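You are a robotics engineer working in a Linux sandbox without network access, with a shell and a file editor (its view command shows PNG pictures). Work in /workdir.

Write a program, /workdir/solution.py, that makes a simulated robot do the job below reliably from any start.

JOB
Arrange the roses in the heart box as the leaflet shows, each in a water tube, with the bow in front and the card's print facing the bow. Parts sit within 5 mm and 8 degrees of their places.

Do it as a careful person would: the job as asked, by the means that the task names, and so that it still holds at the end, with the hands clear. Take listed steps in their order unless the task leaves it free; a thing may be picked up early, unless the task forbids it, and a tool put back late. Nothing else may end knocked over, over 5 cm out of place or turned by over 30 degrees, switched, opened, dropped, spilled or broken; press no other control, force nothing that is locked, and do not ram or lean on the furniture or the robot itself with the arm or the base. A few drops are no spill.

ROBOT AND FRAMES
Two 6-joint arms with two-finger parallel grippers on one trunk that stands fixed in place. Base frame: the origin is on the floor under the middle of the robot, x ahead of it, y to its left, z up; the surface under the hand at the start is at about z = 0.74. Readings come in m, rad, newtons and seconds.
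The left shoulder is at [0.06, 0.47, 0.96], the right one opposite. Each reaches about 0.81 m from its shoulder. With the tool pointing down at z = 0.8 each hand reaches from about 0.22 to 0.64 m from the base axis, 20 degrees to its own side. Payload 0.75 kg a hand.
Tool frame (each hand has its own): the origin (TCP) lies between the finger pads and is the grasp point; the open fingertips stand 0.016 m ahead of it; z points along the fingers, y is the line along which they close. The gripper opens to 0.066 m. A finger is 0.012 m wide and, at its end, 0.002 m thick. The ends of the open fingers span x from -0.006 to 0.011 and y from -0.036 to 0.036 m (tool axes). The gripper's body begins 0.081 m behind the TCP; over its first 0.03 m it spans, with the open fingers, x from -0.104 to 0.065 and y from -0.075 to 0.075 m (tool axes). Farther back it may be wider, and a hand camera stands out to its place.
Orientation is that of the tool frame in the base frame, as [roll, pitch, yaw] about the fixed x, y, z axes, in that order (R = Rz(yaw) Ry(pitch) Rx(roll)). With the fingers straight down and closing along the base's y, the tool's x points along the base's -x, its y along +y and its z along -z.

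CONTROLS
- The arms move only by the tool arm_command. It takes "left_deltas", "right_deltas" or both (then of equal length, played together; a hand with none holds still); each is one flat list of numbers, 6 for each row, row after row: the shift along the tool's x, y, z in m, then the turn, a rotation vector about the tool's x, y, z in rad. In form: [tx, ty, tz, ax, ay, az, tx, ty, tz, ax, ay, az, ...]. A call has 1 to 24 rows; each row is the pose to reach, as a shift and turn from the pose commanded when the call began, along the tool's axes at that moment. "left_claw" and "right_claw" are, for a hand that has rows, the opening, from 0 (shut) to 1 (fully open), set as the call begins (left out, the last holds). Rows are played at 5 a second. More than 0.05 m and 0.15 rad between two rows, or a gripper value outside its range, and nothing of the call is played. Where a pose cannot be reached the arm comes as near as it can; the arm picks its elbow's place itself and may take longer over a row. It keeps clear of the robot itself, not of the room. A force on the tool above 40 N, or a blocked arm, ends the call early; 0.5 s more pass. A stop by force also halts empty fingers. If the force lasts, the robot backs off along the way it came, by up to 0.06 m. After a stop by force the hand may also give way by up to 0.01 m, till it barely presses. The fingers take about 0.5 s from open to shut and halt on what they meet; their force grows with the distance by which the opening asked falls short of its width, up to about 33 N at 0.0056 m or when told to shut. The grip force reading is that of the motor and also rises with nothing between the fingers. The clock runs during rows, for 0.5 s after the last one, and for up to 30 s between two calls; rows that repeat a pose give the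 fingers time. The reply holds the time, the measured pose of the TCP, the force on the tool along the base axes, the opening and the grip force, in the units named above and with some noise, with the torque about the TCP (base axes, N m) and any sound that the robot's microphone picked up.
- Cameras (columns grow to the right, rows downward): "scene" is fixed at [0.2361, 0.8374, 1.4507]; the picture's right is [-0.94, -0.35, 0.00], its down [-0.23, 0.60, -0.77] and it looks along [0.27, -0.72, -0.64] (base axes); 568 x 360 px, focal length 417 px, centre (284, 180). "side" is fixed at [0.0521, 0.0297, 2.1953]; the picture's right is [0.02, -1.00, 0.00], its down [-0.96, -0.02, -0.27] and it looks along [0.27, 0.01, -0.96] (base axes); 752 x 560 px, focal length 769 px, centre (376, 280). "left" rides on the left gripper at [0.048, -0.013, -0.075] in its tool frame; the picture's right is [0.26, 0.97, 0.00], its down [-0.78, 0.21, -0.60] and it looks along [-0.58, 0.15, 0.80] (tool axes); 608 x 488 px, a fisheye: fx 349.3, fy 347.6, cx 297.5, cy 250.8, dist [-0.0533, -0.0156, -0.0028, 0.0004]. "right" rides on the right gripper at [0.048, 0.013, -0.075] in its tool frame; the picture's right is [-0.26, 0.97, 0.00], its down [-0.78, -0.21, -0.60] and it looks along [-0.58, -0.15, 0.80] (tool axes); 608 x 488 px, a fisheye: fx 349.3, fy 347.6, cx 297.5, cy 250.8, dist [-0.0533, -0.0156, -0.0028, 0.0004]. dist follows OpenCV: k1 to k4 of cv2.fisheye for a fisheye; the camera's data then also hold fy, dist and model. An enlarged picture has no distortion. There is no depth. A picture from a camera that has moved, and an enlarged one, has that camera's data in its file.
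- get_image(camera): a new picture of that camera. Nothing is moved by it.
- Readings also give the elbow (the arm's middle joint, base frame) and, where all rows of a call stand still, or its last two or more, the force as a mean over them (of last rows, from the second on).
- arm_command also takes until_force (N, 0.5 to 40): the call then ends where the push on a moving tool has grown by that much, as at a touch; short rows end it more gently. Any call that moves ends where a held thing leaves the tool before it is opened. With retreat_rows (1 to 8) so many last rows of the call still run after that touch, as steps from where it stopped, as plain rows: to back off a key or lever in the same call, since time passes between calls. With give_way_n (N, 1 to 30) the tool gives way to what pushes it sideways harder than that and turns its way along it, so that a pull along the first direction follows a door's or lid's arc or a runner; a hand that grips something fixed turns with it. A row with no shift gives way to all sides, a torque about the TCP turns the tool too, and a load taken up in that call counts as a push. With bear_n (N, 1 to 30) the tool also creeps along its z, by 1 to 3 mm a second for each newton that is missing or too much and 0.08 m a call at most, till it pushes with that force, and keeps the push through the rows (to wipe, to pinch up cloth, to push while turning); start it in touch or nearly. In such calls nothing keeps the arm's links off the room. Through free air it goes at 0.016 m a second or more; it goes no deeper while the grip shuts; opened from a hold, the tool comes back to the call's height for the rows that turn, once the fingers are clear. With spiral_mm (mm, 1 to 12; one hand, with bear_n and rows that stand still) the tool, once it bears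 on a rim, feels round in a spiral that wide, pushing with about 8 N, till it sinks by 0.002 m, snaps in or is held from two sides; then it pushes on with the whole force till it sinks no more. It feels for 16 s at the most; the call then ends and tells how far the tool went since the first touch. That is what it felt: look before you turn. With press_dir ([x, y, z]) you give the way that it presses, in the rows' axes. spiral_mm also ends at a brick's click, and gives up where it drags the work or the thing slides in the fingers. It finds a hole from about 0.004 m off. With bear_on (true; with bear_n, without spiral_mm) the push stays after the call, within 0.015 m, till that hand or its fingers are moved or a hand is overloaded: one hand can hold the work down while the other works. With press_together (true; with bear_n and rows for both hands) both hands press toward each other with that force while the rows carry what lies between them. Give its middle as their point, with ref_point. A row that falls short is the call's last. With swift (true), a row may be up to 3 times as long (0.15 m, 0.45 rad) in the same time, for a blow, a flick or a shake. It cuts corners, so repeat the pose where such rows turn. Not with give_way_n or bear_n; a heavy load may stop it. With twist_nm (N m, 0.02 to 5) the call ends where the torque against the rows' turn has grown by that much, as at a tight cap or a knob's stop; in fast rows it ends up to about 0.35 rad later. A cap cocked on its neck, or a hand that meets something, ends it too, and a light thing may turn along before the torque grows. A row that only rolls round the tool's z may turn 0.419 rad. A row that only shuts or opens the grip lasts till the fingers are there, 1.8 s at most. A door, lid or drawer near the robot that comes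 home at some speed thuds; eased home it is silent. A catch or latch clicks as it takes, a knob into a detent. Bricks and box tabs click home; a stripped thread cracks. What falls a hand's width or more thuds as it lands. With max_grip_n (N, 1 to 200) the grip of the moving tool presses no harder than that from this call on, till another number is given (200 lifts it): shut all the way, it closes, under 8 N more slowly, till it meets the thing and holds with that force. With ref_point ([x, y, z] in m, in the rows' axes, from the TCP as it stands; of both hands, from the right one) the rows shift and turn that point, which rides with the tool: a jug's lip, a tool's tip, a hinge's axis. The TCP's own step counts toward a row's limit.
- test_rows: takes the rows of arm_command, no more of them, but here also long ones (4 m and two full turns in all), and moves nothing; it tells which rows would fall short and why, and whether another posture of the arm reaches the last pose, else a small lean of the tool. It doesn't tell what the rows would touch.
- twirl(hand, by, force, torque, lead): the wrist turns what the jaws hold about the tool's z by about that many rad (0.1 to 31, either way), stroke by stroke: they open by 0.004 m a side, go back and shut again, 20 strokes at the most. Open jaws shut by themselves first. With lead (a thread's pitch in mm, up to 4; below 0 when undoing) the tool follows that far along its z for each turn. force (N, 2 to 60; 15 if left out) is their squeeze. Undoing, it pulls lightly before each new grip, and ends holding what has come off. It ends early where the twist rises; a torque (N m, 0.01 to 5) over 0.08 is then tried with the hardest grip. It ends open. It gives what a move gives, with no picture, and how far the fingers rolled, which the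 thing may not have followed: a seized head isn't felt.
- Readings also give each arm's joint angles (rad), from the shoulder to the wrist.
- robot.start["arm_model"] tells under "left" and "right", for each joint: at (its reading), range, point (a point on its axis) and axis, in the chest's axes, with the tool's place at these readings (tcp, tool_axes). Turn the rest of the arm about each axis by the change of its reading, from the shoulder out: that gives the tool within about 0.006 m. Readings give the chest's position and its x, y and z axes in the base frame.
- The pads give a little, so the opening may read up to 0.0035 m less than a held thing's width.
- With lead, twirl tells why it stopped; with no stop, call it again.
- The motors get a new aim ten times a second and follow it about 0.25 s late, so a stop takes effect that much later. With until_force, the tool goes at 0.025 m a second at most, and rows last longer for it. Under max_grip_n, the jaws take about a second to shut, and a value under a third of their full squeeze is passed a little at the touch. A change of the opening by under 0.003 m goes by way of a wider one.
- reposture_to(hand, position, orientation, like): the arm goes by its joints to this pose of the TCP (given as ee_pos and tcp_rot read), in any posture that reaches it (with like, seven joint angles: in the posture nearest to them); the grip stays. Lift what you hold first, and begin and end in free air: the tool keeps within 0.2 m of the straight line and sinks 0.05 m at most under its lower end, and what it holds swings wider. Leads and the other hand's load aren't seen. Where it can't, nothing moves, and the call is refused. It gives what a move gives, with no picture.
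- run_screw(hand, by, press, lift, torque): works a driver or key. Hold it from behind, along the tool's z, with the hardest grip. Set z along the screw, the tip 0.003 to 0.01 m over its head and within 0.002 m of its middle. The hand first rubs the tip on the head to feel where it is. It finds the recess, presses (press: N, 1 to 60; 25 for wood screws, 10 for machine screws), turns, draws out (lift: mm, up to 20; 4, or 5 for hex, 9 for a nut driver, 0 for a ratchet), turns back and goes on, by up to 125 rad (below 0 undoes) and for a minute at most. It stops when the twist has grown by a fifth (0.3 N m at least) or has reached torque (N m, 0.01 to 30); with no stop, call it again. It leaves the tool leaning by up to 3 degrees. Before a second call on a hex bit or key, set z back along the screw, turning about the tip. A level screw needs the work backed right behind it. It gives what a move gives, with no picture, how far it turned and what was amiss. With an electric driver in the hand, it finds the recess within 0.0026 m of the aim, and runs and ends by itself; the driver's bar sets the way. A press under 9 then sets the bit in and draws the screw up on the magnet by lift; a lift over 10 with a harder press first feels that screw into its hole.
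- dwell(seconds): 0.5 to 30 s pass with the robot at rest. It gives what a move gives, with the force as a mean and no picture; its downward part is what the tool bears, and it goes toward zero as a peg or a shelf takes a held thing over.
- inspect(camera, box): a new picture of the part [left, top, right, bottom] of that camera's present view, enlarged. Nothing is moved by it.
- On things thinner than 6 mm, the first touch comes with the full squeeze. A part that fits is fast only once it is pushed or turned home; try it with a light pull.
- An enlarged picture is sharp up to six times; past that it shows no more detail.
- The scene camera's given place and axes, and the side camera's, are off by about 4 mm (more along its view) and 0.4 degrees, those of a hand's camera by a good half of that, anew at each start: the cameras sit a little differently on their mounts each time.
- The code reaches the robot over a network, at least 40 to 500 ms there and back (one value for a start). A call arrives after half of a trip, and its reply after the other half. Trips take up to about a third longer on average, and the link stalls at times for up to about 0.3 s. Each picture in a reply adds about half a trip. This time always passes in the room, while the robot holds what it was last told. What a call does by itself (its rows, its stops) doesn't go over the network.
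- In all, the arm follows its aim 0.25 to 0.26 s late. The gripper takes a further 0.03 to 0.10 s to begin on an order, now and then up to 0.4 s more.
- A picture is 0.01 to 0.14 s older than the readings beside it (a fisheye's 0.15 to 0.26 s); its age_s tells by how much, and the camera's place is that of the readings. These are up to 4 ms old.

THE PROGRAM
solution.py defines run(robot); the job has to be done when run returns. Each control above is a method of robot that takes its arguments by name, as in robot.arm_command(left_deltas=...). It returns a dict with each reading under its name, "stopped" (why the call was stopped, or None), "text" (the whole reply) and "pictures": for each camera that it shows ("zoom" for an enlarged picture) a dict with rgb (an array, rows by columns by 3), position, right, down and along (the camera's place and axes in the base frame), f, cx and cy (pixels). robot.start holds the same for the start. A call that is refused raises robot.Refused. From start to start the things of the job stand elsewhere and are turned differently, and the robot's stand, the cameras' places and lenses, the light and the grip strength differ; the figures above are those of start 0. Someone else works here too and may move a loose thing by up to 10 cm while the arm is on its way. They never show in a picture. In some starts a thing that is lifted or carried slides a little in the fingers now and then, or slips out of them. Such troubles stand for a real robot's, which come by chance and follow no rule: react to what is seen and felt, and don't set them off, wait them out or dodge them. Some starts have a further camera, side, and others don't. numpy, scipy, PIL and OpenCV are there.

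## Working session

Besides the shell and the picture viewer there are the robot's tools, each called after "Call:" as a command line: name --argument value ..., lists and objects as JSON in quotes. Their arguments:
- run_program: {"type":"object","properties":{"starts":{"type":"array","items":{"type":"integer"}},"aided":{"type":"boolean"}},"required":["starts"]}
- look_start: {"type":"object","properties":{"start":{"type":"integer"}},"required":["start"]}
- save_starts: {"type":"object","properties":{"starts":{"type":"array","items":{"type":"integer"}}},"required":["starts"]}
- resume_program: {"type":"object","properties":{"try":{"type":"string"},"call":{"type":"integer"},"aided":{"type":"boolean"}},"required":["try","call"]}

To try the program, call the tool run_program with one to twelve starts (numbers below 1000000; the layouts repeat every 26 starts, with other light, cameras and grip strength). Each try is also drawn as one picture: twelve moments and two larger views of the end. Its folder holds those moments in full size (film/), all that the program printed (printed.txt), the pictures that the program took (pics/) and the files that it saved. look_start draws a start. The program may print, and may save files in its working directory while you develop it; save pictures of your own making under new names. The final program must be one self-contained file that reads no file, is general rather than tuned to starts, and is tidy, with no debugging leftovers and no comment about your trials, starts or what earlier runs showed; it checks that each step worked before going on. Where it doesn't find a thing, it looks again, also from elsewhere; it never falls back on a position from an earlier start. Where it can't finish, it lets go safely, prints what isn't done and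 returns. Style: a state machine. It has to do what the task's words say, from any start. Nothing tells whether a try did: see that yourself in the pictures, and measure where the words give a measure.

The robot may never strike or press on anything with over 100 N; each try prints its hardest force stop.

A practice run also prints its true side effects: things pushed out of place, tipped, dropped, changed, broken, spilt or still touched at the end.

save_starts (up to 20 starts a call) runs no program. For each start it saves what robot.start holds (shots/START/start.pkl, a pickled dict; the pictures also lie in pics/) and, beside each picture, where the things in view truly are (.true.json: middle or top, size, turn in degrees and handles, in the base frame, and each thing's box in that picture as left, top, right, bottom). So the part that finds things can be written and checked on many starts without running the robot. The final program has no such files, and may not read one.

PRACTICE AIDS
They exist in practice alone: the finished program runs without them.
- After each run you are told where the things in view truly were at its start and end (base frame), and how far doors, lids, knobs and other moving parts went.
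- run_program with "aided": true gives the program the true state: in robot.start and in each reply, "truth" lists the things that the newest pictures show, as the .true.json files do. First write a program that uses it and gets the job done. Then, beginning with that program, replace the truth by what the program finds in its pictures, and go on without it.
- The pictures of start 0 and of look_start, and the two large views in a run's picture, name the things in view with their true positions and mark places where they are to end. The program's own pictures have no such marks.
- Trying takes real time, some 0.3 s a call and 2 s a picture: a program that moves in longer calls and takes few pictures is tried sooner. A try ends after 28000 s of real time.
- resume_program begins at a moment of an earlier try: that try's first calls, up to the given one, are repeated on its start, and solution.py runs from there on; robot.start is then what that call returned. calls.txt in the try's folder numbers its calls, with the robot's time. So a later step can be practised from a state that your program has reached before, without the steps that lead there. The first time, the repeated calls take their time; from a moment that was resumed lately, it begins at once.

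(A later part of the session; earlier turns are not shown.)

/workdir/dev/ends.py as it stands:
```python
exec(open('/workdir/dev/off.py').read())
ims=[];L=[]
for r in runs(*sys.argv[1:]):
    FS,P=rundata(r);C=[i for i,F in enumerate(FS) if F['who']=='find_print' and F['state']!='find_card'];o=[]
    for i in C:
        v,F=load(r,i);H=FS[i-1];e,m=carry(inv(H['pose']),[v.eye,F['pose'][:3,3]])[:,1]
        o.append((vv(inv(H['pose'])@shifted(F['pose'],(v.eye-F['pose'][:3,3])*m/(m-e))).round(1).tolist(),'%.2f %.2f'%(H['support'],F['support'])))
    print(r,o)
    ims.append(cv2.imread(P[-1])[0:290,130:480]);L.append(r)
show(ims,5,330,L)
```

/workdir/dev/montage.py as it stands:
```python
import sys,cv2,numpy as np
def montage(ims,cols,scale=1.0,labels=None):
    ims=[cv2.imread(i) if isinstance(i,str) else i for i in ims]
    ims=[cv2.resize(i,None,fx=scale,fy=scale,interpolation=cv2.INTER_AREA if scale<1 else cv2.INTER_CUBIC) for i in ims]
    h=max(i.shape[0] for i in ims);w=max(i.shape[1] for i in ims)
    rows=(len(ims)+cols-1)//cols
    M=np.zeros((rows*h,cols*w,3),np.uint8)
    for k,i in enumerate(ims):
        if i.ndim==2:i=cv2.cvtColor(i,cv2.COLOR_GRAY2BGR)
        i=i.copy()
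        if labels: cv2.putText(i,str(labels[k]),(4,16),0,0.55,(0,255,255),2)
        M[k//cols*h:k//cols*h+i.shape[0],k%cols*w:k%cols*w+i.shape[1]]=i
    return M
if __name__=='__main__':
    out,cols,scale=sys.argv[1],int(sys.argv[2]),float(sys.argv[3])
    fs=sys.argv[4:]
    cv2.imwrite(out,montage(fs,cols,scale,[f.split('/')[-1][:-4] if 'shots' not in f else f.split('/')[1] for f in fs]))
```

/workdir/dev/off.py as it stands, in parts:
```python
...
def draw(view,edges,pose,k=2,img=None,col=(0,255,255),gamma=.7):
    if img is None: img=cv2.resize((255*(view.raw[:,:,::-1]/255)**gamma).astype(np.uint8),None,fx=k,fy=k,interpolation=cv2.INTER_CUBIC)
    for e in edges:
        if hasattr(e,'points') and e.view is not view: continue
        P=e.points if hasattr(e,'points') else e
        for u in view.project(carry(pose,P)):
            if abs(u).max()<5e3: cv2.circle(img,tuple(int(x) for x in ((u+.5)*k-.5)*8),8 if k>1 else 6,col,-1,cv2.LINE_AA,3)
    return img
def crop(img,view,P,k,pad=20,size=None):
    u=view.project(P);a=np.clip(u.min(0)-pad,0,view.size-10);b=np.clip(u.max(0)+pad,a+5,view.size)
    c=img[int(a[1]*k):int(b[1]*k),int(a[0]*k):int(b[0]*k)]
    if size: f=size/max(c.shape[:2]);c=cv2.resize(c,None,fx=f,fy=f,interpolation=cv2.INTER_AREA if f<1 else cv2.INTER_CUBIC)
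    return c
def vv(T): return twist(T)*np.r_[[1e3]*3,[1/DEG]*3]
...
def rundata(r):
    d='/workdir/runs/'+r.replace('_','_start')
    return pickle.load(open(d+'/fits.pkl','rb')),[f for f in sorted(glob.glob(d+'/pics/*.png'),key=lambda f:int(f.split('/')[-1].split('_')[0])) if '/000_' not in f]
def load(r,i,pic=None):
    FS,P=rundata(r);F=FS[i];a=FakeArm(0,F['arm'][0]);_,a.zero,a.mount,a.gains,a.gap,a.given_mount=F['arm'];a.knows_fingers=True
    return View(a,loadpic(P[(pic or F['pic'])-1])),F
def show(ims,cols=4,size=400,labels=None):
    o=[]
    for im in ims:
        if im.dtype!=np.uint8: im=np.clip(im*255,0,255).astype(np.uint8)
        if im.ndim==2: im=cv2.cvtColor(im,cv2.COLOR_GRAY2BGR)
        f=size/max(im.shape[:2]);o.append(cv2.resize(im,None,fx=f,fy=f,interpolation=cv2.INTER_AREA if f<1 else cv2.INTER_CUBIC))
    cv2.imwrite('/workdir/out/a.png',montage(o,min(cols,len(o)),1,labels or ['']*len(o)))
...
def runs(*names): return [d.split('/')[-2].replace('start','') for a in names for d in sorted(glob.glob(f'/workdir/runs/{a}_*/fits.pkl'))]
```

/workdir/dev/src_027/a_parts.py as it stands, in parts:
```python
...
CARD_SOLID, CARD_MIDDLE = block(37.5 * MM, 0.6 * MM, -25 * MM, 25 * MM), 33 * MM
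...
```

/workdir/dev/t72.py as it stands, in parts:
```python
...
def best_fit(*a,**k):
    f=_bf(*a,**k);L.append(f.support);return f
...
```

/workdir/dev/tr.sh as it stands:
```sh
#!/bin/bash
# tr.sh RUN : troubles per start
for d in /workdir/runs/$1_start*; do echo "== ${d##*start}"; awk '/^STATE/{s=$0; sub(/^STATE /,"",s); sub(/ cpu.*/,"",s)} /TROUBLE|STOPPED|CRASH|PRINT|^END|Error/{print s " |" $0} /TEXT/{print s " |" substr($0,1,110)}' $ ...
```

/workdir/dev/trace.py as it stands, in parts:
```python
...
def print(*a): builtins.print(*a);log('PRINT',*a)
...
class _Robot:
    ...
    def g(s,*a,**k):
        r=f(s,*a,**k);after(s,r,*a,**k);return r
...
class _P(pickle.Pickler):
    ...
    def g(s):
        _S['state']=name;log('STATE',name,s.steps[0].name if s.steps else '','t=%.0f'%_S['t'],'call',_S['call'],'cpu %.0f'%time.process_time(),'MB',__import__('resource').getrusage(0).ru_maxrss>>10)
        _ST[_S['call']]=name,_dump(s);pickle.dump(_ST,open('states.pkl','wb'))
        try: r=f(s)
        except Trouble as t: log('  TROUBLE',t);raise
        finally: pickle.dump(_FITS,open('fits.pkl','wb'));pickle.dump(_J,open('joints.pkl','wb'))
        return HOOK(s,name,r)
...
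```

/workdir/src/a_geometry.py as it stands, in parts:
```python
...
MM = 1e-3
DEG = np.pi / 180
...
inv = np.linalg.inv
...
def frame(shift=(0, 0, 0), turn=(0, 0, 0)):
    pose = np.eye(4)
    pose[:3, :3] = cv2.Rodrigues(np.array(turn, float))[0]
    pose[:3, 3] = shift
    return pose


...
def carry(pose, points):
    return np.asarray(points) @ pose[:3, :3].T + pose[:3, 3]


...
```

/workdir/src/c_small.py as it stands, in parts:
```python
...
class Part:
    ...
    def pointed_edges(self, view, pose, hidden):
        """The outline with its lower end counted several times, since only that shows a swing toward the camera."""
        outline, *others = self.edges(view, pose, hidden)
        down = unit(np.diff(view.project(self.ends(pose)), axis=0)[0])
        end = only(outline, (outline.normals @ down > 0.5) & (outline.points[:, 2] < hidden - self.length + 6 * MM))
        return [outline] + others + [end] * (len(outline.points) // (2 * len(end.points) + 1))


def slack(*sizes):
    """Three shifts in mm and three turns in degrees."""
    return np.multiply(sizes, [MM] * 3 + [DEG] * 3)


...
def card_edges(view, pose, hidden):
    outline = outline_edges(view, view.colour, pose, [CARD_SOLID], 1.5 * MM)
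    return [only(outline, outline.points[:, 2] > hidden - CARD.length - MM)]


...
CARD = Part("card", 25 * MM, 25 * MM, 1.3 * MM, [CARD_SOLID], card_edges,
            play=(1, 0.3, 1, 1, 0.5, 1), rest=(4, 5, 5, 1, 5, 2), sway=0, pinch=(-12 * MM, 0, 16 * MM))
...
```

Call:
run_program --starts '[258,259,260,262,263,265,268,270,271,272]'

```text
start 258: the program ran to its end; ended at 1094 s after 605 calls; force stops 0; side effects: none; picture: runs/029_start258/film.png
truly, at the start (base frame, m): heart box middle [0.477, 0.036, 0.783], turned -80.0 degrees; tube insert middle [0.5, 0.385, 0.765], turned -102.0 degrees; capped water tube middle [0.257, 0.051, 0.785], turned -91.0 degrees; short red rose middle [0.501, -0.284, 0.81], turned -95.0 degrees; capped water tube middle [0.256, 0.003, 0.785], turned -91.0 degrees; short pink rose middle [0.427, -0.199, 0.81], turned -48.0 degrees; capped water tube middle [0.255, -0.045, 0.785], turned -91.0 degrees; short pink rose middle [0.58, -0.291, 0.81], turned -1.0 degrees; capped water tube middle [0.255, -0.093, 0.785], turned -91.0 degrees; short white rose middle [0.415, -0.357, 0.81], turned 46.0 degrees; capped water tube middle [0.305, 0.051, 0.785], turned -91.0 degrees; short red rose middle [0.495, -0.364, 0.81], turned 93.0 degrees; capped water tube middle [0.304, 0.003, 0.785], turned -91.0 degrees; short red rose middle [0.422, -0.277, 0.81], turned 140.0 degrees; capped water tube middle [0.303, -0.045, 0.785], turned -91.0 degrees; short red rose middle [0.574, -0.372, 0.81], turned -173.0 degrees
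truly, at the end (base frame, m): heart box middle [0.449, 0.184, 0.783], turned -91.0 degrees; tube insert middle [0.448, 0.183, 0.769], turned -91.0 degrees; capped water tube middle [0.523, 0.142, 0.784], turned -46.0 degrees; short red rose middle [0.482, 0.105, 0.815], turned -104.0 degrees; capped water tube middle [0.524, 0.221, 0.784], turned -27.0 degrees; short pink rose middle [0.445, 0.145, 0.815], turned -70.0 degrees; capped water tube middle [0.483, 0.105, 0.784], turned -19.0 degrees; short pink rose middle [0.446, 0.223, 0.815], turned -4.0 degrees; capped water tube middle [0.487, 0.26, 0.784], turned -1.0 degrees; short white rose middle [0.484, 0.183, 0.815], turned 43.0 degrees; capped water tube middle [0.485, 0.183, 0.784], turned -92.0 degrees; short red rose middle [0.524, 0.22, 0.815], turned 143.0 degrees; capped water tube middle [0.445, 0.145, 0.784], turned -46.0 degrees; short red rose middle [0.523, 0.143, 0.815], turned 81.0 degrees; capped water tube middle [0.446, 0.223, 0.784], turned -39.0 degrees; short red rose middle [0.406, 0.185, 0.815], turned -166.0 degrees

start 259: the program ran to its end; ended at 952 s after 587 calls; force stops 0; side effects: none; picture: runs/029_start259/film.png
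truly, at the start (base frame, m): heart box middle [0.45, 0.084, 0.783], turned -88.0 degrees; tube insert middle [0.52, 0.397, 0.765], turned -104.0 degrees; capped water tube middle [0.216, 0.144, 0.785], turned -82.0 degrees; short red rose middle [0.447, -0.21, 0.81], turned -81.0 degrees; capped water tube middle [0.223, 0.096, 0.785], turned -82.0 degrees; short pink rose middle [0.356, -0.144, 0.81], turned -34.0 degrees; capped water tube middle [0.23, 0.049, 0.785], turned -82.0 degrees; short pink rose middle [0.526, -0.199, 0.81], turned 13.0 degrees; capped water tube middle [0.236, 0.001, 0.785], turned -82.0 degrees; short white rose middle [0.38, -0.301, 0.81], turned 60.0 degrees; capped water tube middle [0.264, 0.15, 0.785], turned -82.0 degrees; short red rose middle [0.46, -0.289, 0.81], turned 107.0 degrees; capped water tube middle [0.27, 0.103, 0.785], turned -82.0 degrees; short red rose middle [0.369, -0.221, 0.81], turned 154.0 degrees; capped water tube middle [0.277, 0.055, 0.785], turned -82.0 degrees; short red rose middle [0.538, -0.278, 0.81], turned -159.0 degrees
truly, at the end (base frame, m): heart box middle [0.434, 0.184, 0.783], turned -89.0 degrees; tube insert middle [0.435, 0.184, 0.769], turned -90.0 degrees; capped water tube middle [0.51, 0.144, 0.784], turned -50.0 degrees; short red rose middle [0.471, 0.106, 0.815], turned -111.0 degrees; capped water tube middle [0.51, 0.223, 0.784], turned -45.0 degrees; short pink rose middle [0.432, 0.145, 0.815], turned -79.0 degrees; capped water tube middle [0.471, 0.106, 0.784], turned -9.0 degrees; short pink rose middle [0.432, 0.223, 0.815], turned -16.0 degrees; capped water tube middle [0.471, 0.262, 0.784], turned -8.0 degrees; short white rose middle [0.472, 0.184, 0.815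], turned 33.0 degrees; capped water tube middle [0.472, 0.184, 0.784], turned -90.0 degrees; short red rose middle [0.511, 0.223, 0.815], turned 129.0 degrees; capped water tube middle [0.433, 0.145, 0.784], turned 1.0 degrees; short red rose middle [0.51, 0.144, 0.815], turned 70.0 degrees; capped water tube middle [0.433, 0.222, 0.784], turned 0.0 degrees; short red rose middle [0.394, 0.184, 0.815], turned 180.0 degrees

start 260: the program ran to its end; ended at 1022 s after 610 calls; force stops 0; side effects: none; picture: runs/029_start260/film.png
truly, at the start (base frame, m): heart box middle [0.541, 0.025, 0.783], turned -86.0 degrees; tube insert middle [0.587, 0.367, 0.765], turned -77.0 degrees; capped water tube middle [0.328, 0.103, 0.785], turned -86.0 degrees; short red rose middle [0.54, -0.278, 0.81], turned -101.0 degrees; capped water tube middle [0.331, 0.055, 0.785], turned -86.0 degrees; short pink rose middle [0.476, -0.186, 0.81], turned -54.0 degrees; capped water tube middle [0.334, 0.008, 0.785], turned -86.0 degrees; short pink rose middle [0.618, -0.294, 0.81], turned -7.0 degrees; capped water tube middle [0.337, -0.04, 0.785], turned -86.0 degrees; short white rose middle [0.447, -0.342, 0.81], turned 40.0 degrees; capped water tube middle [0.376, 0.106, 0.785], turned -86.0 degrees; short red rose middle [0.526, -0.357, 0.81], turned 87.0 degrees; capped water tube middle [0.379, 0.059, 0.785], turned -86.0 degrees; short red rose middle [0.463, -0.263, 0.81], turned 134.0 degrees; capped water tube middle [0.382, 0.011, 0.785], turned -86.0 degrees; short red rose middle [0.604, -0.374, 0.81], turned -179.0 degrees
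truly, at the end (base frame, m): heart box middle [0.514, 0.329, 0.783], turned -90.0 degrees; tube insert middle [0.516, 0.327, 0.769], turned -90.0 degrees; capped water tube middle [0.591, 0.288, 0.784], turned -45.0 degrees; short red rose middle [0.552, 0.25, 0.815], turned -124.0 degrees; capped water tube middle [0.592, 0.366, 0.784], turned -46.0 degrees; short pink rose middle [0.513, 0.288, 0.815], turned -93.0 degrees; capped water tube middle [0.552, 0.25, 0.784], turned -42.0 degrees; short pink rose middle [0.514, 0.366, 0.815], turned -25.0 degrees; capped water tube middle [0.553, 0.405, 0.784], turned -35.0 degrees; short white rose middle [0.553, 0.327, 0.815], turned 18.0 degrees; capped water tube middle [0.553, 0.327, 0.784], turned -45.0 degrees; short red rose middle [0.592, 0.366, 0.815], turned 116.0 degrees; capped water tube middle [0.514, 0.289, 0.784], turned -44.0 degrees; short red rose middle [0.591, 0.288, 0.815], turned 59.0 degrees; capped water tube middle [0.514, 0.366, 0.784], turned -43.0 degrees; short red rose middle [0.474, 0.328, 0.815], turned 166.0 degrees

start 262: the program ran to its end; ended at 1060 s after 591 calls; force stops 0; side effects: none; picture: runs/029_start262/film.png
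truly, at the start (base frame, m): heart box middle [0.501, 0.163, 0.783], turned -106.0 degrees; tube insert middle [0.513, 0.523, 0.765], turned -177.0 degrees; capped water tube middle [0.255, 0.189, 0.785], turned -88.0 degrees; short red rose middle [0.51, -0.138, 0.81], turned -64.0 degrees; capped water tube middle [0.257, 0.141, 0.785], turned -88.0 degrees; short pink rose middle [0.403, -0.104, 0.81], turned -17.0 degrees; capped water tube middle [0.258, 0.093, 0.785], turned -88.0 degrees; short pink rose middle [0.582, -0.104, 0.81], turned 30.0 degrees; capped water tube middle [0.259, 0.045, 0.785], turned -88.0 degrees; short white rose middle [0.475, -0.245, 0.81], turned 77.0 degrees; capped water tube middle [0.303, 0.19, 0.785], turned -88.0 degrees; short red rose middle [0.547, -0.209, 0.81], turned 124.0 degrees; capped water tube middle [0.305, 0.142, 0.785], turned -88.0 degrees; short red rose middle [0.439, -0.173, 0.81], turned 172.0 degrees; capped water tube middle [0.306, 0.094, 0.785], turned -88.0 degrees; short red rose middle [0.618, -0.175, 0.81], turned -142.0 degrees
truly, at the end (base frame, m): heart box middle [0.469, 0.214, 0.783], turned -91.0 degrees; tube insert middle [0.47, 0.213, 0.769], turned -91.0 degrees; capped water tube middle [0.545, 0.173, 0.784], turned -95.0 degrees; short red rose middle [0.505, 0.135, 0.815], turned -83.0 degrees; capped water tube middle [0.546, 0.251, 0.784], turned 14.0 degrees; short pink rose middle [0.467, 0.174, 0.815], turned -50.0 degrees; capped water tube middle [0.505, 0.135, 0.784], turned -6.0 degrees; short pink rose middle [0.468, 0.252, 0.815], turned -7.0 degrees; capped water tube middle [0.508, 0.29, 0.784], turned -24.0 degrees; short white rose middle [0.506, 0.212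, 0.815], turned 66.0 degrees; capped water tube middle [0.507, 0.212, 0.784], turned -91.0 degrees; short red rose middle [0.546, 0.251, 0.815], turned 161.0 degrees; capped water tube middle [0.467, 0.174, 0.784], turned 0.0 degrees; short red rose middle [0.544, 0.173, 0.815], turned 87.0 degrees; capped water tube middle [0.468, 0.252, 0.784], turned -46.0 degrees; short red rose middle [0.429, 0.214, 0.815], turned -170.0 degrees

start 263: the program ran to its end; ended at 1011 s after 583 calls; force stops 0; side effects: none; picture: runs/029_start263/film.png
truly, at the start (base frame, m): heart box middle [0.552, 0.072, 0.783], turned -93.0 degrees; tube insert middle [0.605, 0.363, 0.765], turned -90.0 degrees; capped water tube middle [0.32, 0.153, 0.785], turned -86.0 degrees; short red rose middle [0.569, -0.203, 0.81], turned -83.0 degrees; capped water tube middle [0.323, 0.105, 0.785], turned -86.0 degrees; short pink rose middle [0.479, -0.136, 0.81], turned -36.0 degrees; capped water tube middle [0.326, 0.057, 0.785], turned -86.0 degrees; short pink rose middle [0.648, -0.194, 0.81], turned 11.0 degrees; capped water tube middle [0.329, 0.009, 0.785], turned -86.0 degrees; short white rose middle [0.501, -0.293, 0.81], turned 58.0 degrees; capped water tube middle [0.368, 0.156, 0.785], turned -86.0 degrees; short red rose middle [0.58, -0.283, 0.81], turned 105.0 degrees; capped water tube middle [0.371, 0.108, 0.785], turned -86.0 degrees; short red rose middle [0.491, -0.213, 0.81], turned 152.0 degrees; capped water tube middle [0.374, 0.06, 0.785], turned -86.0 degrees; short red rose middle [0.659, -0.274, 0.81], turned -161.0 degrees
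truly, at the end (base frame, m): heart box middle [0.536, 0.429, 0.783], turned -90.0 degrees; tube insert middle [0.534, 0.429, 0.769], turned -90.0 degrees; capped water tube middle [0.61, 0.389, 0.784], turned -52.0 degrees; short red rose middle [0.571, 0.35, 0.815], turned -15.0 degrees; capped water tube middle [0.61, 0.467, 0.784], turned -47.0 degrees; short pink rose middle [0.532, 0.389, 0.815], turned 17.0 degrees; capped water tube middle [0.571, 0.35, 0.784], turned -34.0 degrees; short pink rose middle [0.533, 0.468, 0.815], turned 76.0 degrees; capped water tube middle [0.572, 0.506, 0.784], turned -41.0 degrees; short white rose middle [0.572, 0.429, 0.815], turned 134.0 degrees; capped water tube middle [0.571, 0.428, 0.784], turned -52.0 degrees; short red rose middle [0.61, 0.468, 0.815], turned -139.0 degrees; capped water tube middle [0.532, 0.39, 0.784], turned -15.0 degrees; short red rose middle [0.609, 0.389, 0.815], turned 138.0 degrees; capped water tube middle [0.533, 0.467, 0.784], turned -45.0 degrees; short red rose middle [0.493, 0.429, 0.815], turned -83.0 degrees

start 265: the program ran to its end; ended at 1043 s after 676 calls; force stops 0; side effects: none; picture: runs/029_start265/film.png
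truly, at the start (base frame, m): heart box middle [0.552, 0.09, 0.783], turned -88.0 degrees; tube insert middle [0.594, 0.385, 0.765], turned -91.0 degrees; capped water tube middle [0.343, 0.156, 0.785], turned -88.0 degrees; short red rose middle [0.578, -0.181, 0.81], turned -81.0 degrees; capped water tube middle [0.344, 0.108, 0.785], turned -88.0 degrees; short pink rose middle [0.486, -0.116, 0.81], turned -34.0 degrees; capped water tube middle [0.345, 0.06, 0.785], turned -88.0 degrees; short pink rose middle [0.657, -0.169, 0.81], turned 13.0 degrees; capped water tube middle [0.347, 0.012, 0.785], turned -88.0 degrees; short white rose middle [0.513, -0.272, 0.81], turned 60.0 degrees; capped water tube middle [0.391, 0.157, 0.785], turned -88.0 degrees; short red rose middle [0.592, -0.26, 0.81], turned 107.0 degrees; capped water tube middle [0.392, 0.109, 0.785], turned -88.0 degrees; short red rose middle [0.5, -0.193, 0.81], turned 154.0 degrees; capped water tube middle [0.393, 0.061, 0.785], turned -88.0 degrees; short red rose middle [0.67, -0.249, 0.81], turned -159.0 degrees
truly, at the end (base frame, m): heart box middle [0.532, 0.386, 0.783], turned -89.0 degrees; tube insert middle [0.533, 0.386, 0.769], turned -90.0 degrees; capped water tube middle [0.608, 0.347, 0.784], turned -45.0 degrees; short red rose middle [0.57, 0.309, 0.815], turned 12.0 degrees; capped water tube middle [0.608, 0.426, 0.784], turned -44.0 degrees; short pink rose middle [0.531, 0.347, 0.815], turned -16.0 degrees; capped water tube middle [0.57, 0.308, 0.784], turned -44.0 degrees; short pink rose middle [0.531, 0.424, 0.815], turned 79.0 degrees; capped water tube middle [0.569, 0.464, 0.784], turned -35.0 degrees; short white rose middle [0.569, 0.386, 0.815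], turned 132.0 degrees; capped water tube middle [0.57, 0.386, 0.784], turned -102.0 degrees; short red rose middle [0.608, 0.426, 0.815], turned -139.0 degrees; capped water tube middle [0.531, 0.347, 0.784], turned -39.0 degrees; short red rose middle [0.609, 0.348, 0.815], turned 140.0 degrees; capped water tube middle [0.531, 0.425, 0.784], turned -45.0 degrees; short red rose middle [0.491, 0.386, 0.815], turned -88.0 degrees
Stopped, since the card is not where it should be. Not done: the card, putting the card block back.

start 268: the program ran to its end; ended at 1033 s after 646 calls; force stops 0; side effects: none; picture: runs/029_start268/film.png
truly, at the start (base frame, m): heart box middle [0.544, 0.18, 0.783], turned -90.0 degrees; tube insert middle [0.57, 0.441, 0.765], turned -80.0 degrees; capped water tube middle [0.338, 0.248, 0.785], turned -86.0 degrees; short red rose middle [0.577, -0.068, 0.81], turned -83.0 degrees; capped water tube middle [0.341, 0.2, 0.785], turned -86.0 degrees; short pink rose middle [0.487, 0.0, 0.81], turned -36.0 degrees; capped water tube middle [0.345, 0.152, 0.785], turned -86.0 degrees; short pink rose middle [0.656, -0.059, 0.81], turned 11.0 degrees; capped water tube middle [0.348, 0.104, 0.785], turned -86.0 degrees; short white rose middle [0.508, -0.157, 0.81], turned 58.0 degrees; capped water tube middle [0.386, 0.251, 0.785], turned -86.0 degrees; short red rose middle [0.588, -0.147, 0.81], turned 105.0 degrees; capped water tube middle [0.389, 0.204, 0.785], turned -86.0 degrees; short red rose middle [0.498, -0.078, 0.81], turned 152.0 degrees; capped water tube middle [0.393, 0.156, 0.785], turned -86.0 degrees; short red rose middle [0.667, -0.138, 0.81], turned -161.0 degrees
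truly, at the end (base frame, m): heart box middle [0.541, 0.436, 0.783], turned -89.0 degrees; tube insert middle [0.544, 0.436, 0.769], turned -89.0 degrees; capped water tube middle [0.62, 0.398, 0.784], turned -89.0 degrees; short red rose middle [0.581, 0.36, 0.815], turned -163.0 degrees; capped water tube middle [0.619, 0.476, 0.784], turned -5.0 degrees; short pink rose middle [0.541, 0.397, 0.815], turned -114.0 degrees; capped water tube middle [0.581, 0.359, 0.784], turned -44.0 degrees; short pink rose middle [0.542, 0.475, 0.815], turned 41.0 degrees; capped water tube middle [0.58, 0.515, 0.784], turned -37.0 degrees; short white rose middle [0.58, 0.436, 0.815], turned -71.0 degrees; capped water tube middle [0.58, 0.436, 0.784], turned -89.0 degrees; short red rose middle [0.619, 0.477, 0.815], turned 29.0 degrees; capped water tube middle [0.542, 0.397, 0.784], turned -57.0 degrees; short red rose middle [0.619, 0.398, 0.815], turned -27.0 degrees; capped water tube middle [0.542, 0.475, 0.784], turned -44.0 degrees; short red rose middle [0.503, 0.436, 0.815], turned -100.0 degrees

start 270: the program ran to its end; ended at 1040 s after 623 calls; force stops 0; side effects: none; picture: runs/029_start270/film.png
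truly, at the start (base frame, m): heart box middle [0.489, 0.072, 0.783], turned -86.0 degrees; tube insert middle [0.501, 0.4, 0.765], turned -74.0 degrees; capped water tube middle [0.266, 0.148, 0.785], turned -94.0 degrees; short red rose middle [0.526, -0.221, 0.81], turned -94.0 degrees; capped water tube middle [0.263, 0.1, 0.785], turned -94.0 degrees; short pink rose middle [0.452, -0.137, 0.81], turned -47.0 degrees; capped water tube middle [0.259, 0.052, 0.785], turned -94.0 degrees; short pink rose middle [0.605, -0.228, 0.81], turned 0.0 degrees; capped water tube middle [0.256, 0.004, 0.785], turned -94.0 degrees; short white rose middle [0.441, -0.295, 0.81], turned 47.0 degrees; capped water tube middle [0.314, 0.145, 0.785], turned -94.0 degrees; short red rose middle [0.52, -0.301, 0.81], turned 94.0 degrees; capped water tube middle [0.311, 0.097, 0.785], turned -94.0 degrees; short red rose middle [0.447, -0.215, 0.81], turned 141.0 degrees; capped water tube middle [0.307, 0.049, 0.785], turned -94.0 degrees; short red rose middle [0.599, -0.309, 0.81], turned -172.0 degrees
truly, at the end (base frame, m): heart box middle [0.456, 0.215, 0.783], turned -90.0 degrees; tube insert middle [0.455, 0.216, 0.769], turned -90.0 degrees; capped water tube middle [0.531, 0.177, 0.784], turned -107.0 degrees; short red rose middle [0.492, 0.138, 0.815], turned -92.0 degrees; capped water tube middle [0.531, 0.255, 0.784], turned -45.0 degrees; short pink rose middle [0.453, 0.177, 0.815], turned -45.0 degrees; capped water tube middle [0.492, 0.138, 0.784], turned -32.0 degrees; short pink rose middle [0.453, 0.255, 0.815], turned 50.0 degrees; capped water tube middle [0.492, 0.293, 0.784], turned -45.0 degrees; short white rose middle [0.492, 0.215, 0.815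], turned 65.0 degrees; capped water tube middle [0.492, 0.215, 0.784], turned -135.0 degrees; short red rose middle [0.531, 0.254, 0.815], turned 149.0 degrees; capped water tube middle [0.453, 0.177, 0.784], turned -18.0 degrees; short red rose middle [0.531, 0.177, 0.815], turned 91.0 degrees; capped water tube middle [0.453, 0.254, 0.784], turned -42.0 degrees; short red rose middle [0.414, 0.215, 0.815], turned -141.0 degrees

start 271: the program ran to its end; ended at 1171 s after 638 calls; force stops 0; side effects: none; picture: runs/029_start271/film.png
truly, at the start (base frame, m): heart box middle [0.608, 0.071, 0.783], turned -89.0 degrees; tube insert middle [0.576, 0.368, 0.765], turned 85.0 degrees; capped water tube middle [0.361, 0.1, 0.785], turned -91.0 degrees; short red rose middle [0.6, -0.239, 0.81], turned -81.0 degrees; capped water tube middle [0.36, 0.052, 0.785], turned -91.0 degrees; short pink rose middle [0.508, -0.174, 0.81], turned -34.0 degrees; capped water tube middle [0.359, 0.004, 0.785], turned -91.0 degrees; short pink rose middle [0.678, -0.227, 0.81], turned 13.0 degrees; capped water tube middle [0.358, -0.044, 0.785], turned -91.0 degrees; short white rose middle [0.535, -0.33, 0.81], turned 60.0 degrees; capped water tube middle [0.409, 0.099, 0.785], turned -91.0 degrees; short red rose middle [0.614, -0.317, 0.81], turned 107.0 degrees; capped water tube middle [0.408, 0.051, 0.785], turned -91.0 degrees; short red rose middle [0.522, -0.251, 0.81], turned 154.0 degrees; capped water tube middle [0.407, 0.003, 0.785], turned -91.0 degrees; short red rose middle [0.692, -0.306, 0.81], turned -159.0 degrees
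truly, at the end (base frame, m): heart box middle [0.513, 0.352, 0.783], turned -89.0 degrees; tube insert middle [0.513, 0.35, 0.769], turned -89.0 degrees; capped water tube middle [0.589, 0.312, 0.784], turned -44.0 degrees; short red rose middle [0.55, 0.273, 0.815], turned -162.0 degrees; capped water tube middle [0.588, 0.39, 0.784], turned -45.0 degrees; short pink rose middle [0.511, 0.311, 0.815], turned -130.0 degrees; capped water tube middle [0.551, 0.273, 0.784], turned -42.0 degrees; short pink rose middle [0.51, 0.388, 0.815], turned -44.0 degrees; capped water tube middle [0.549, 0.428, 0.784], turned -44.0 degrees; short white rose middle [0.549, 0.35, 0.815], turned 44.0 degrees; capped water tube middle [0.55, 0.351, 0.784], turned -133.0 degrees; short red rose middle [0.589, 0.39, 0.815], turned 133.0 degrees; capped water tube middle [0.511, 0.311, 0.784], turned -45.0 degrees; short red rose middle [0.589, 0.312, 0.815], turned 25.0 degrees; capped water tube middle [0.511, 0.389, 0.784], turned -44.0 degrees; short red rose middle [0.472, 0.35, 0.815], turned -173.0 degrees

start 272: the program ran to its end; ended at 1173 s after 589 calls; force stops 0; side effects: none; picture: runs/029_start272/film.png
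truly, at the start (base frame, m): heart box middle [0.617, 0.131, 0.783], turned -97.0 degrees; tube insert middle [0.642, 0.408, 0.765], turned -87.0 degrees; capped water tube middle [0.384, 0.202, 0.785], turned -90.0 degrees; short red rose middle [0.611, -0.149, 0.81], turned -108.0 degrees; capped water tube middle [0.384, 0.154, 0.785], turned -90.0 degrees; short pink rose middle [0.558, -0.05, 0.81], turned -61.0 degrees; capped water tube middle [0.384, 0.106, 0.785], turned -90.0 degrees; short pink rose middle [0.686, -0.174, 0.81], turned -14.0 degrees; capped water tube middle [0.384, 0.058, 0.785], turned -90.0 degrees; short white rose middle [0.511, -0.201, 0.81], turned 33.0 degrees; capped water tube middle [0.432, 0.202, 0.785], turned -90.0 degrees; short red rose middle [0.587, -0.226, 0.81], turned 80.0 degrees; capped water tube middle [0.432, 0.154, 0.785], turned -90.0 degrees; short red rose middle [0.536, -0.125, 0.81], turned 127.0 degrees; capped water tube middle [0.432, 0.106, 0.785], turned -90.0 degrees; short red rose middle [0.662, -0.251, 0.81], turned 174.0 degrees
truly, at the end (base frame, m): heart box middle [0.545, 0.486, 0.783], turned -91.0 degrees; tube insert middle [0.545, 0.485, 0.769], turned -90.0 degrees; capped water tube middle [0.62, 0.446, 0.784], turned -46.0 degrees; short red rose middle [0.581, 0.408, 0.815], turned -168.0 degrees; capped water tube middle [0.62, 0.524, 0.784], turned -45.0 degrees; short pink rose middle [0.543, 0.525, 0.815], turned -133.0 degrees; capped water tube middle [0.581, 0.408, 0.784], turned -45.0 degrees; short pink rose middle [0.543, 0.446, 0.815], turned -71.0 degrees; capped water tube middle [0.582, 0.563, 0.784], turned -45.0 degrees; short white rose middle [0.581, 0.485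, 0.815], turned -27.0 degrees; capped water tube middle [0.581, 0.485, 0.784], turned -85.0 degrees; short red rose middle [0.62, 0.446, 0.815], turned -21.0 degrees; capped water tube middle [0.542, 0.446, 0.784], turned -48.0 degrees; short red rose middle [0.621, 0.524, 0.815], turned 105.0 degrees; capped water tube middle [0.543, 0.525, 0.784], turned -46.0 degrees; short red rose middle [0.504, 0.486, 0.815], turned 124.0 degrees
```

```bash
cd /workdir && dev/tr.sh 029 | cut -c1-170; python3 dev/ends.py 029; sed -n '/STATE find_card/,$p' runs/029_start265/log.txt | cut -c1-130 | head -40
```

```text
== 258
review t=1086 call 602 |END t=1094
== 259
review t=943 call 584 |END t=952
== 260
review t=1016 call 607 |END t=1022
== 262
take_insert the insert t=89 call 54 | STOPPED call 69 stopped in row 7 (left hand): the held thing left the tool; the commanded pose is now the measured one
take_insert the insert t=89 call 54 | TEXT 117.8 stopped in row 7 (left hand): the held thing left the tool; the commanded pose is now the measure
take_insert the insert t=89 call 54 | TROUBLE the insert left the fingers
review t=1054 call 588 |END t=1060
== 263
review t=1004 call 580 |END t=1011
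== 265
check_part the card t=903 call 604 | TROUBLE the card is not in its place
take_card the card t=961 call 631 | TROUBLE the card is not where it should be
take_card the card t=985 call 645 | TROUBLE the card is not where it should be
take_card the card t=1009 call 658 | TROUBLE the card is not where it should be
give_up the card t=1032 call 671 |PRINT Stopped, since the card is not where it should be. Not done: the card, putting the card block back.
give_up the card t=1032 call 671 |END t=1043
== 268
set_part rose 6 (red) t=740 call 465 | TROUBLE the rose does not go in
review t=1027 call 643 |END t=1033
== 270
review t=1029 call 619 |END t=1040
== 271
review t=1159 call 634 |END t=1171
== 272
review t=1165 call 586 |END t=1172
029_258 [([-0.1, -0.0, 0.0, -1.5, 0.7, 0.5], '0.88 0.88')]
029_259 [([-0.6, 0.0, -0.4, -0.7, -0.3, 0.6], '0.83 0.76')]
029_260 [([3.2, 0.0, 1.4, -4.5, 0.9, 0.5], '0.90 0.90'), ([0.4, 0.0, 1.0, -3.5, 0.8, 0.6], '0.89 0.89')]
029_262 [([-0.5, 0.0, -0.4, -0.1, 0.3, 0.9], '0.92 0.87')]
029_263 [([-0.8, 0.0, -1.7, 2.3, 0.5, 0.0], '0.87 0.80')]
029_265 [([23.2, -0.0, 2.5, 1.1, 10.7, -2.2], '0.82 0.24'), ([-18.0, 0.0, -9.3, -0.1, 2.2, -0.6], '0.81 0.25'), ([18.1, 0.0, 2.7, 0.3, 6.7, 1.9], '0.82 0.26'), ([-18.0, 0.0, -9.2, -0.2, 2.2, -1.5], '0.81 0.25'), ([-18.1, 0.0, -9.2, -0.3, 0.4, -2.1], '0.83 0.27')]
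029_268 [([-0.5, 0.0, 1.0, -3.0, -0.5, 0.6], '0.88 0.89')]
029_270 [([-2.8, -0.0, -1.1, 0.9, 0.3, 0.1], '0.92 0.84'), ([1.0, -0.0, -1.6, 1.9, 0.5, -0.2], '0.91 0.84')]
029_271 [([-0.0, 0.0, -1.1, 1.5, 0.5, 0.4], '0.92 0.90')]
029_272 [([0.7, -0.0, 1.3, -3.9, -0.1, -0.1], '0.86 0.87')]
STATE find_card the card t=849 call 564 cpu 52 MB 273
    fit#253 recognise card block sup 1.00 n 109 [ 0.1  0.1 -1.2  0.   0.   1.7]
    fit#254 recognise card block sup 1.00 n 108 [ 0.1  0.2 -1.4  0.   0.  -3.2]
    fit#255 recognise card block sup 1.00 n 109 [ 0.1  0.1 -1.3  0.   0.  -0.1]
    fit#256 find_print sup 1.00 n 254 [-2.4  1.6 -2.8  1.   0.3  0.6]
STATE take_card the card t=858 call 569 cpu 52 MB 273
    fit#257 examine sup 1.00 n 102 [0.  1.  0.  2.  0.5 0.2]
    settle [ 0.3  0.  -0.3 -0.1 -0.  -0.1]
    grip 0.0
    move left take_card [ 1.9  0.7 -0.4  0.  -0.1  0. ] gap 0.0
STATE set_part the card t=874 call 577 cpu 52 MB 273
    change 0.000 pic 172
    fit#258 fit_held sup 0.69 n 145 [-0.6  0.6  0.3 -2.7 -0.4  2. ]
    fit#259 find_mouth sup 0.97 n 168 [ 3.4  0.3  0.   0.   0.  -0. ]
    move left enter [ 0.8 -1.3 -4.4  0.1  0.3 -0.1] gap 0.0
    settle [-0.6  0.5 -0.8  0.   0.3  0.1]
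    move left enter [ 3.7  1.4  8.4 -0.7 -1.   0.4] gap 0.0
    fit#260 fit_held sup 0.70 n 150 [-1.8  0.6  0.1 -1.2 -0.1  1. ]
    fit#261 find_mouth sup 0.91 n 168 [-2.1  0.3  0.   0.   0.  -0. ]
    settle [ 0.4  0.1  2.2 -0.1 -0.4 -0.3]
    move left enter [ 2.6  0.5  8.2 -0.6 -1.4  0.3] gap 0.0
    fit#262 fit_held sup 0.64 n 149 [-0.7  0.6  0.9 -4.8 -0.2  3.4]
    fit#263 find_mouth sup 0.87 n 168 [ 1.8  2.2  0.   0.   0.  -0. ]
    move left enter [-1.1 -0.2 -4.9 -0.2  0.3 -0.1] gap 0.0
    settle [ 0.   0.4  0.4  0.1  0.3 -0.2]
    move left enter [ 0.6  0.1  0.6 -0.1 -0.2 -0.1] gap 0.0
    fit#264 fit_held sup 0.36 n 33 [-0.8  0.2 -0.4 -0.3 -0.1 -1.1]
    move left seat [ 1.1  0.3  0.2 -0.1 -0.2 -0.1] gap 0.0
STATE check_part the card t=903 call 604 cpu 53 MB 273
    fit#265 card_in_clip sup 0.82 n 192 [ 1.2 -9.2  5.  -0.   0.6  0.1]
    fit#266 find_print sup 0.24 n 419 [23.4  6.8 -5.9  1.1 10.7 -2.2]
  TROUBLE the card is not in its place
STATE recover the card t=907 call 606 cpu 56 MB 273
    fit#267 find_box  sup 0.60 n 80 [-2.8 -1.1 -1.2  0.   0.   0.4]
    fit#268 card_in_clip sup 0.81 n 192 [ 0.1 -9.4  5.4  0.   0.5  0.2]
    fit#269 find_print sup 0.25 n 420 [-21.8   9.7 -22.6  -0.1   2.2  -0.6]
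STATE find_card the card t=923 call 616 cpu 60 MB 273
    move right view_of [-3.4 -1.5 -3.8 -0.4  0.3  0.3] gap 66.1
    fit#270 recognise card block sup 0.55 n 72 [ 8.2 -1.7 -0.2  0.   0.   0.1]
    fit#271 recognise card block sup 0.64 n 109 [-0.3 -2.6  0.9  0.   0.   2.3]
```

```bash
cd /workdir && cp out/a.png out/ends029.png && python3 dev/fits.py 029_265:257,258,259,260,261,262,263,264,265,271 -w -s 380 -c 5
```

```text
(no output)
```

View /workdir/out/a.png

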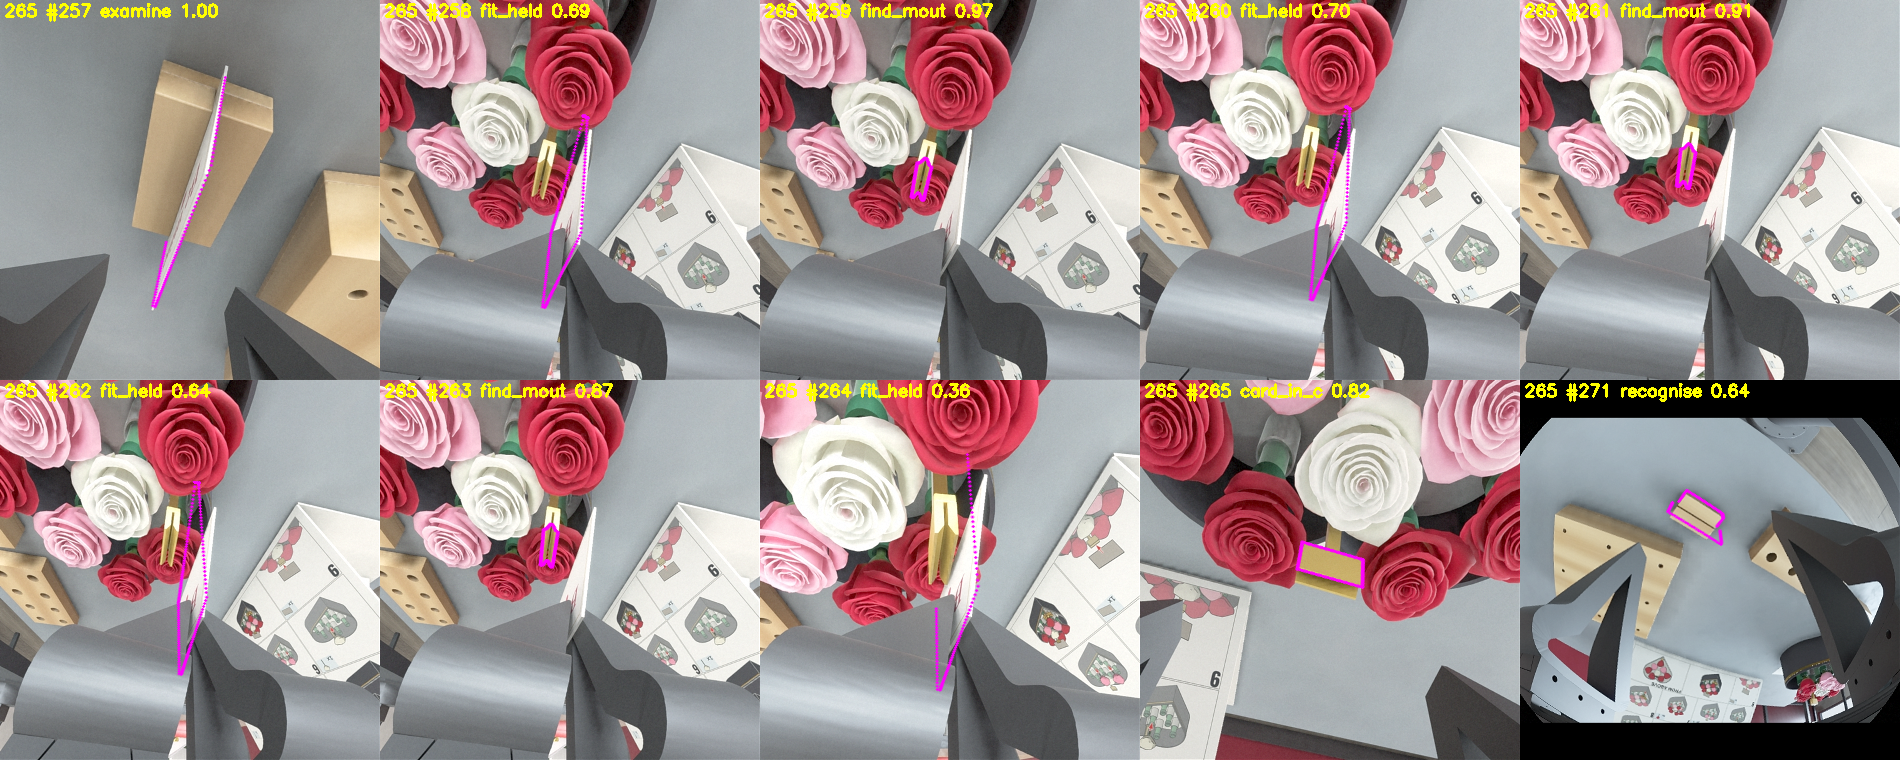

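```bash
cd /workdir && cat > dev/t73.py <<'E'
exec(open('/workdir/dev/off.py').read())
np.set_printoptions(precision=1)
S=[];I=[]
for r in runs('021','022','027','029'):
    FS=rundata(r)[0];i0=[i for i,F in enumerate(FS) if F['state']=='take_card' and F['who']=='examine']
    if not i0: continue
    H=[i for i in range(i0[0],len(FS)) if FS[i]['who']=='fit_held'];S.append((r,H[0]));I.append((r,H[-1]))
if __name__=='__main__':
  ims=[]
  for s,t in zip(S,I):
    v,F=load(*s);g=F['guess']
    G=[g@frame(CARD.pinch,(0,a*DEG,0))@frame(np.negative(CARD.pinch)) for a in sorted(range(-30,31,3),key=abs)]
    f=best_fit(lambda p:CARD.pointed_edges(v,p,0),G,slack(2,.3,2,.5,3,.5),.97)
    print(s,'run %.2f'%F['support'],'new %.2f'%f.support,vv(inv(g)@f.pose),'edge y',carry(inv(v.tool)@f.pose,[[-.014,0,-.025],[.014,0,-.025]])[:,1]/MM,'guess',carry(inv(v.tool)@g,[0,0,-.025])[1:2]/MM,'in %.2f'%rundata(t[0])[0][t[1]]['support'])
    ims.append((f.support,crop(draw(v,card_edges(v,f.pose,0),f.pose,1,col=(255,0,255)),v,carry(g,CARD_SOLID),1,60),s[0]))
  ims.sort(key=lambda x:x[0]);show([i[1] for i in ims[:8]],8,560,[i[2] for i in ims[:8]])
E
python3 dev/t73.py
```

```text
('021_212', 248) run 0.99 new 0.98 [ 1.2  0.  -0.2  0.4 -1.5 -0.2] edge y [0.7 0.4] guess [0.4] in 1.00
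('021_214', 251) run 1.00 new 1.00 [-1.3  0.3  1.   0.3  0.1 -0.8] edge y [ 0.1 -0.3] guess [-0.6] in 1.00
('021_215', 246) run 0.98 new 0.98 [ 0.5  0.5  3.6  0.1  2.3 -1. ] edge y [-0.1 -0.6] guess [-0.9] in 1.00
('021_216', 244) run 0.88 new 0.99 [ 1.4  0.5  3.9  0.8 -1.8 -0.1] edge y [-0.5 -0.6] guess [-1.5] in 1.00
('021_217', 244) run 0.88 new 0.99 [-2.3  0.6  1.9  0.3 -3.3 -0.9] edge y [0.4 0. ] guess [-0.5] in 1.00
('021_218', 249) run 0.99 new 0.99 [-0.5  0.3 -0.1  0.9  0.3 -0.9] edge y [1.  0.6] guess [0.1] in 1.00
('021_219', 263) run 1.00 new 1.00 [ 1.3  0.1  1.8  0.1 -0.3  0.3] edge y [-0.1 -0. ] guess [-0.2] in 1.00
('021_220', 235) run 0.99 new 1.00 [ 2.9 -0.2  1.  -0.5 -1.8 -0.1] edge y [-0.4 -0.4] guess [0.] in 1.00
('021_221', 239) run 0.93 new 1.00 [ 3.9 -0.6  0.1 -0.5  0.1 -0.4] edge y [-0.1 -0.1] guess [0.7] in 0.88
('022_222', 295) run 1.00 new 1.00 [ 1.3  0.   0.9  0.1 -1.5 -0.2] edge y [0.2 0. ] guess [0.1] in 1.00
('022_223', 300) run 1.00 new 1.00 [ 0.4 -0.   0.1 -0.3 -0.2 -0.3] edge y [0.3 0.2] guess [0.4] in 1.00
('022_224', 300) run 0.86 new 0.99 [ 3.1  0.1  2.2  0.4 -2.1 -0.3] edge y [0.4 0.2] guess [0.1] in 0.97
('022_225', 295) run 1.00 new 1.00 [ 2.3 -0.   1.6  0.1  0.3  0.2] edge y [-0.4 -0.3] guess [-0.4] in 1.00
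('022_226', 294) run 0.97 new 1.00 [ 2.3  0.2  2.5  0.6 -1.3 -0.7] edge y [0.4 0. ] guess [-0.3] in 1.00
('022_227', 291) run 0.88 new 0.99 [ 1.3  0.1  1.6  0.3 -0.6 -0.1] edge y [0.2 0.3] guess [0.] in 1.00
('022_228', 291) run 0.97 new 0.99 [ 0.1  0.6  4.2  0.7 -3.1 -1. ] edge y [ 0.4 -0.2] guess [-0.8] in 1.00
('022_239', 301) run 0.93 new 0.99 [ 2.2  0.1  2.5  0.3 -5.3  0.1] edge y [0.2 0.1] guess [-0.1] in 1.00
('022_242', 291) run 1.00 new 0.98 [ 2.6 -0.3 -1.1  0.2 -0.8 -0.1] edge y [0.1 0.1] guess [0.3] in 1.00
('022_246', 272) run 1.00 new 1.00 [ 0.7  0.   0.7 -0.1  0.3 -0.3] edge y [-0.2 -0.2] guess [-0.2] in 1.00
('027_11', 251) run 0.86 new 1.00 [ 8.2 -0.5  3.3  0.9 -5.8  0.1] edge y [0.3 0.4] guess [0.5] in 1.00
('027_209', 255) run 1.00 new 1.00 [ 0.3  0.1  0.7 -0.  -1.5  0. ] edge y [0.4 0.3] guess [0.3] in 1.00
('027_250', 263) run 0.98 new 1.00 [ 1.4  0.1  2.1 -0.   0.4  0.1] edge y [0.3 0.4] guess [0.3] in 1.00
('027_251', 263) run 1.00 new 1.00 [ 1.2  0.1  1.3 -0.2 -0.2 -0.1] edge y [-0.3 -0.2] guess [-0.3] in 1.00
('027_252', 260) run 1.00 new 1.00 [ 1.6  0.1  1.7  0.1 -1.2 -0.2] edge y [0.2 0. ] guess [-0.] in 1.00
('027_253', 254) run 0.96 new 0.96 [ 4.7  0.   3.8  0.2 -6.8 -0.2] edge y [-0.3 -0.5] guess [-0.5] in 1.00
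('027_254', 257) run 1.00 new 0.99 [ 0.9  0.2  1.9 -0.1 -1.3  0.1] edge y [0.4 0.5] guess [0.3] in 1.00
('027_255', 255) run 0.99 new 0.99 [ 1.   0.5  2.5  1.  -2.1 -0.8] edge y [ 0.1 -0.1] guess [-0.9] in 1.00
('027_256', 256) run 0.88 new 0.98 [ 2.4 -0.   0.6  0.4 -2.8 -0.1] edge y [0.2 0.2] guess [0.] in 0.97
('027_257', 257) run 0.95 new 1.00 [ 0.8  0.4  3.   0.1 -3.2 -0.5] edge y [0.2 0. ] guess [-0.3] in 1.00
('029_258', 251) run 0.99 new 0.99 [ 1.8  0.2  1.3  0.3 -1.3 -0.1] edge y [0.5 0.4] guess [0.1] in 1.00
('029_259', 251) run 0.99 new 0.98 [-0.1 -0.  -0.7  0.1 -0.3 -0.4] edge y [0.3 0.1] guess [0.2] in 1.00
('029_260', 257) run 0.99 new 1.00 [ 0.4  0.  -0.1  0.1  0.4  0.3] edge y [0.1 0.2] guess [0.1] in 1.00
('029_262', 262) run 0.99 new 0.99 [-0.2  0.2 -0.1  0.7  0.4 -0.6] edge y [0.4 0.2] guess [-0.2] in 1.00
('029_263', 259) run 0.72 new 0.98 [-2.6  0.2 -0.3  0.1 -0.1 -0.5] edge y [ 0.1 -0.1] guess [-0.3] in 1.00
('029_265', 258) run 0.69 new 1.00 [ 0.7  0.6  4.5  0.6 -2.5 -0.3] edge y [-0.2 -0.3] guess [-1.1] in 0.36
('029_268', 266) run 1.00 new 0.97 [-0.8  0.4  1.   0.7 -2.1 -0.8] edge y [ 0.2 -0.1] guess [-0.6] in 1.00
('029_270', 251) run 0.95 new 0.99 [-1.8  0.2 -0.8  0.8 -0.3 -1.1] edge y [0.7 0.1] guess [-0.1] in 1.00
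('029_271', 242) run 0.99 new 0.99 [ 0.7  0.2  1.2  0.3 -0.3 -0.1] edge y [0.5 0.5] guess [0.1] in 1.00
('029_272', 240) run 1.00 new 1.00 [-1.4  0.2  0.4 -0.  -0.1 -0.3] edge y [-0.3 -0.4] guess [-0.5] in 1.00
```

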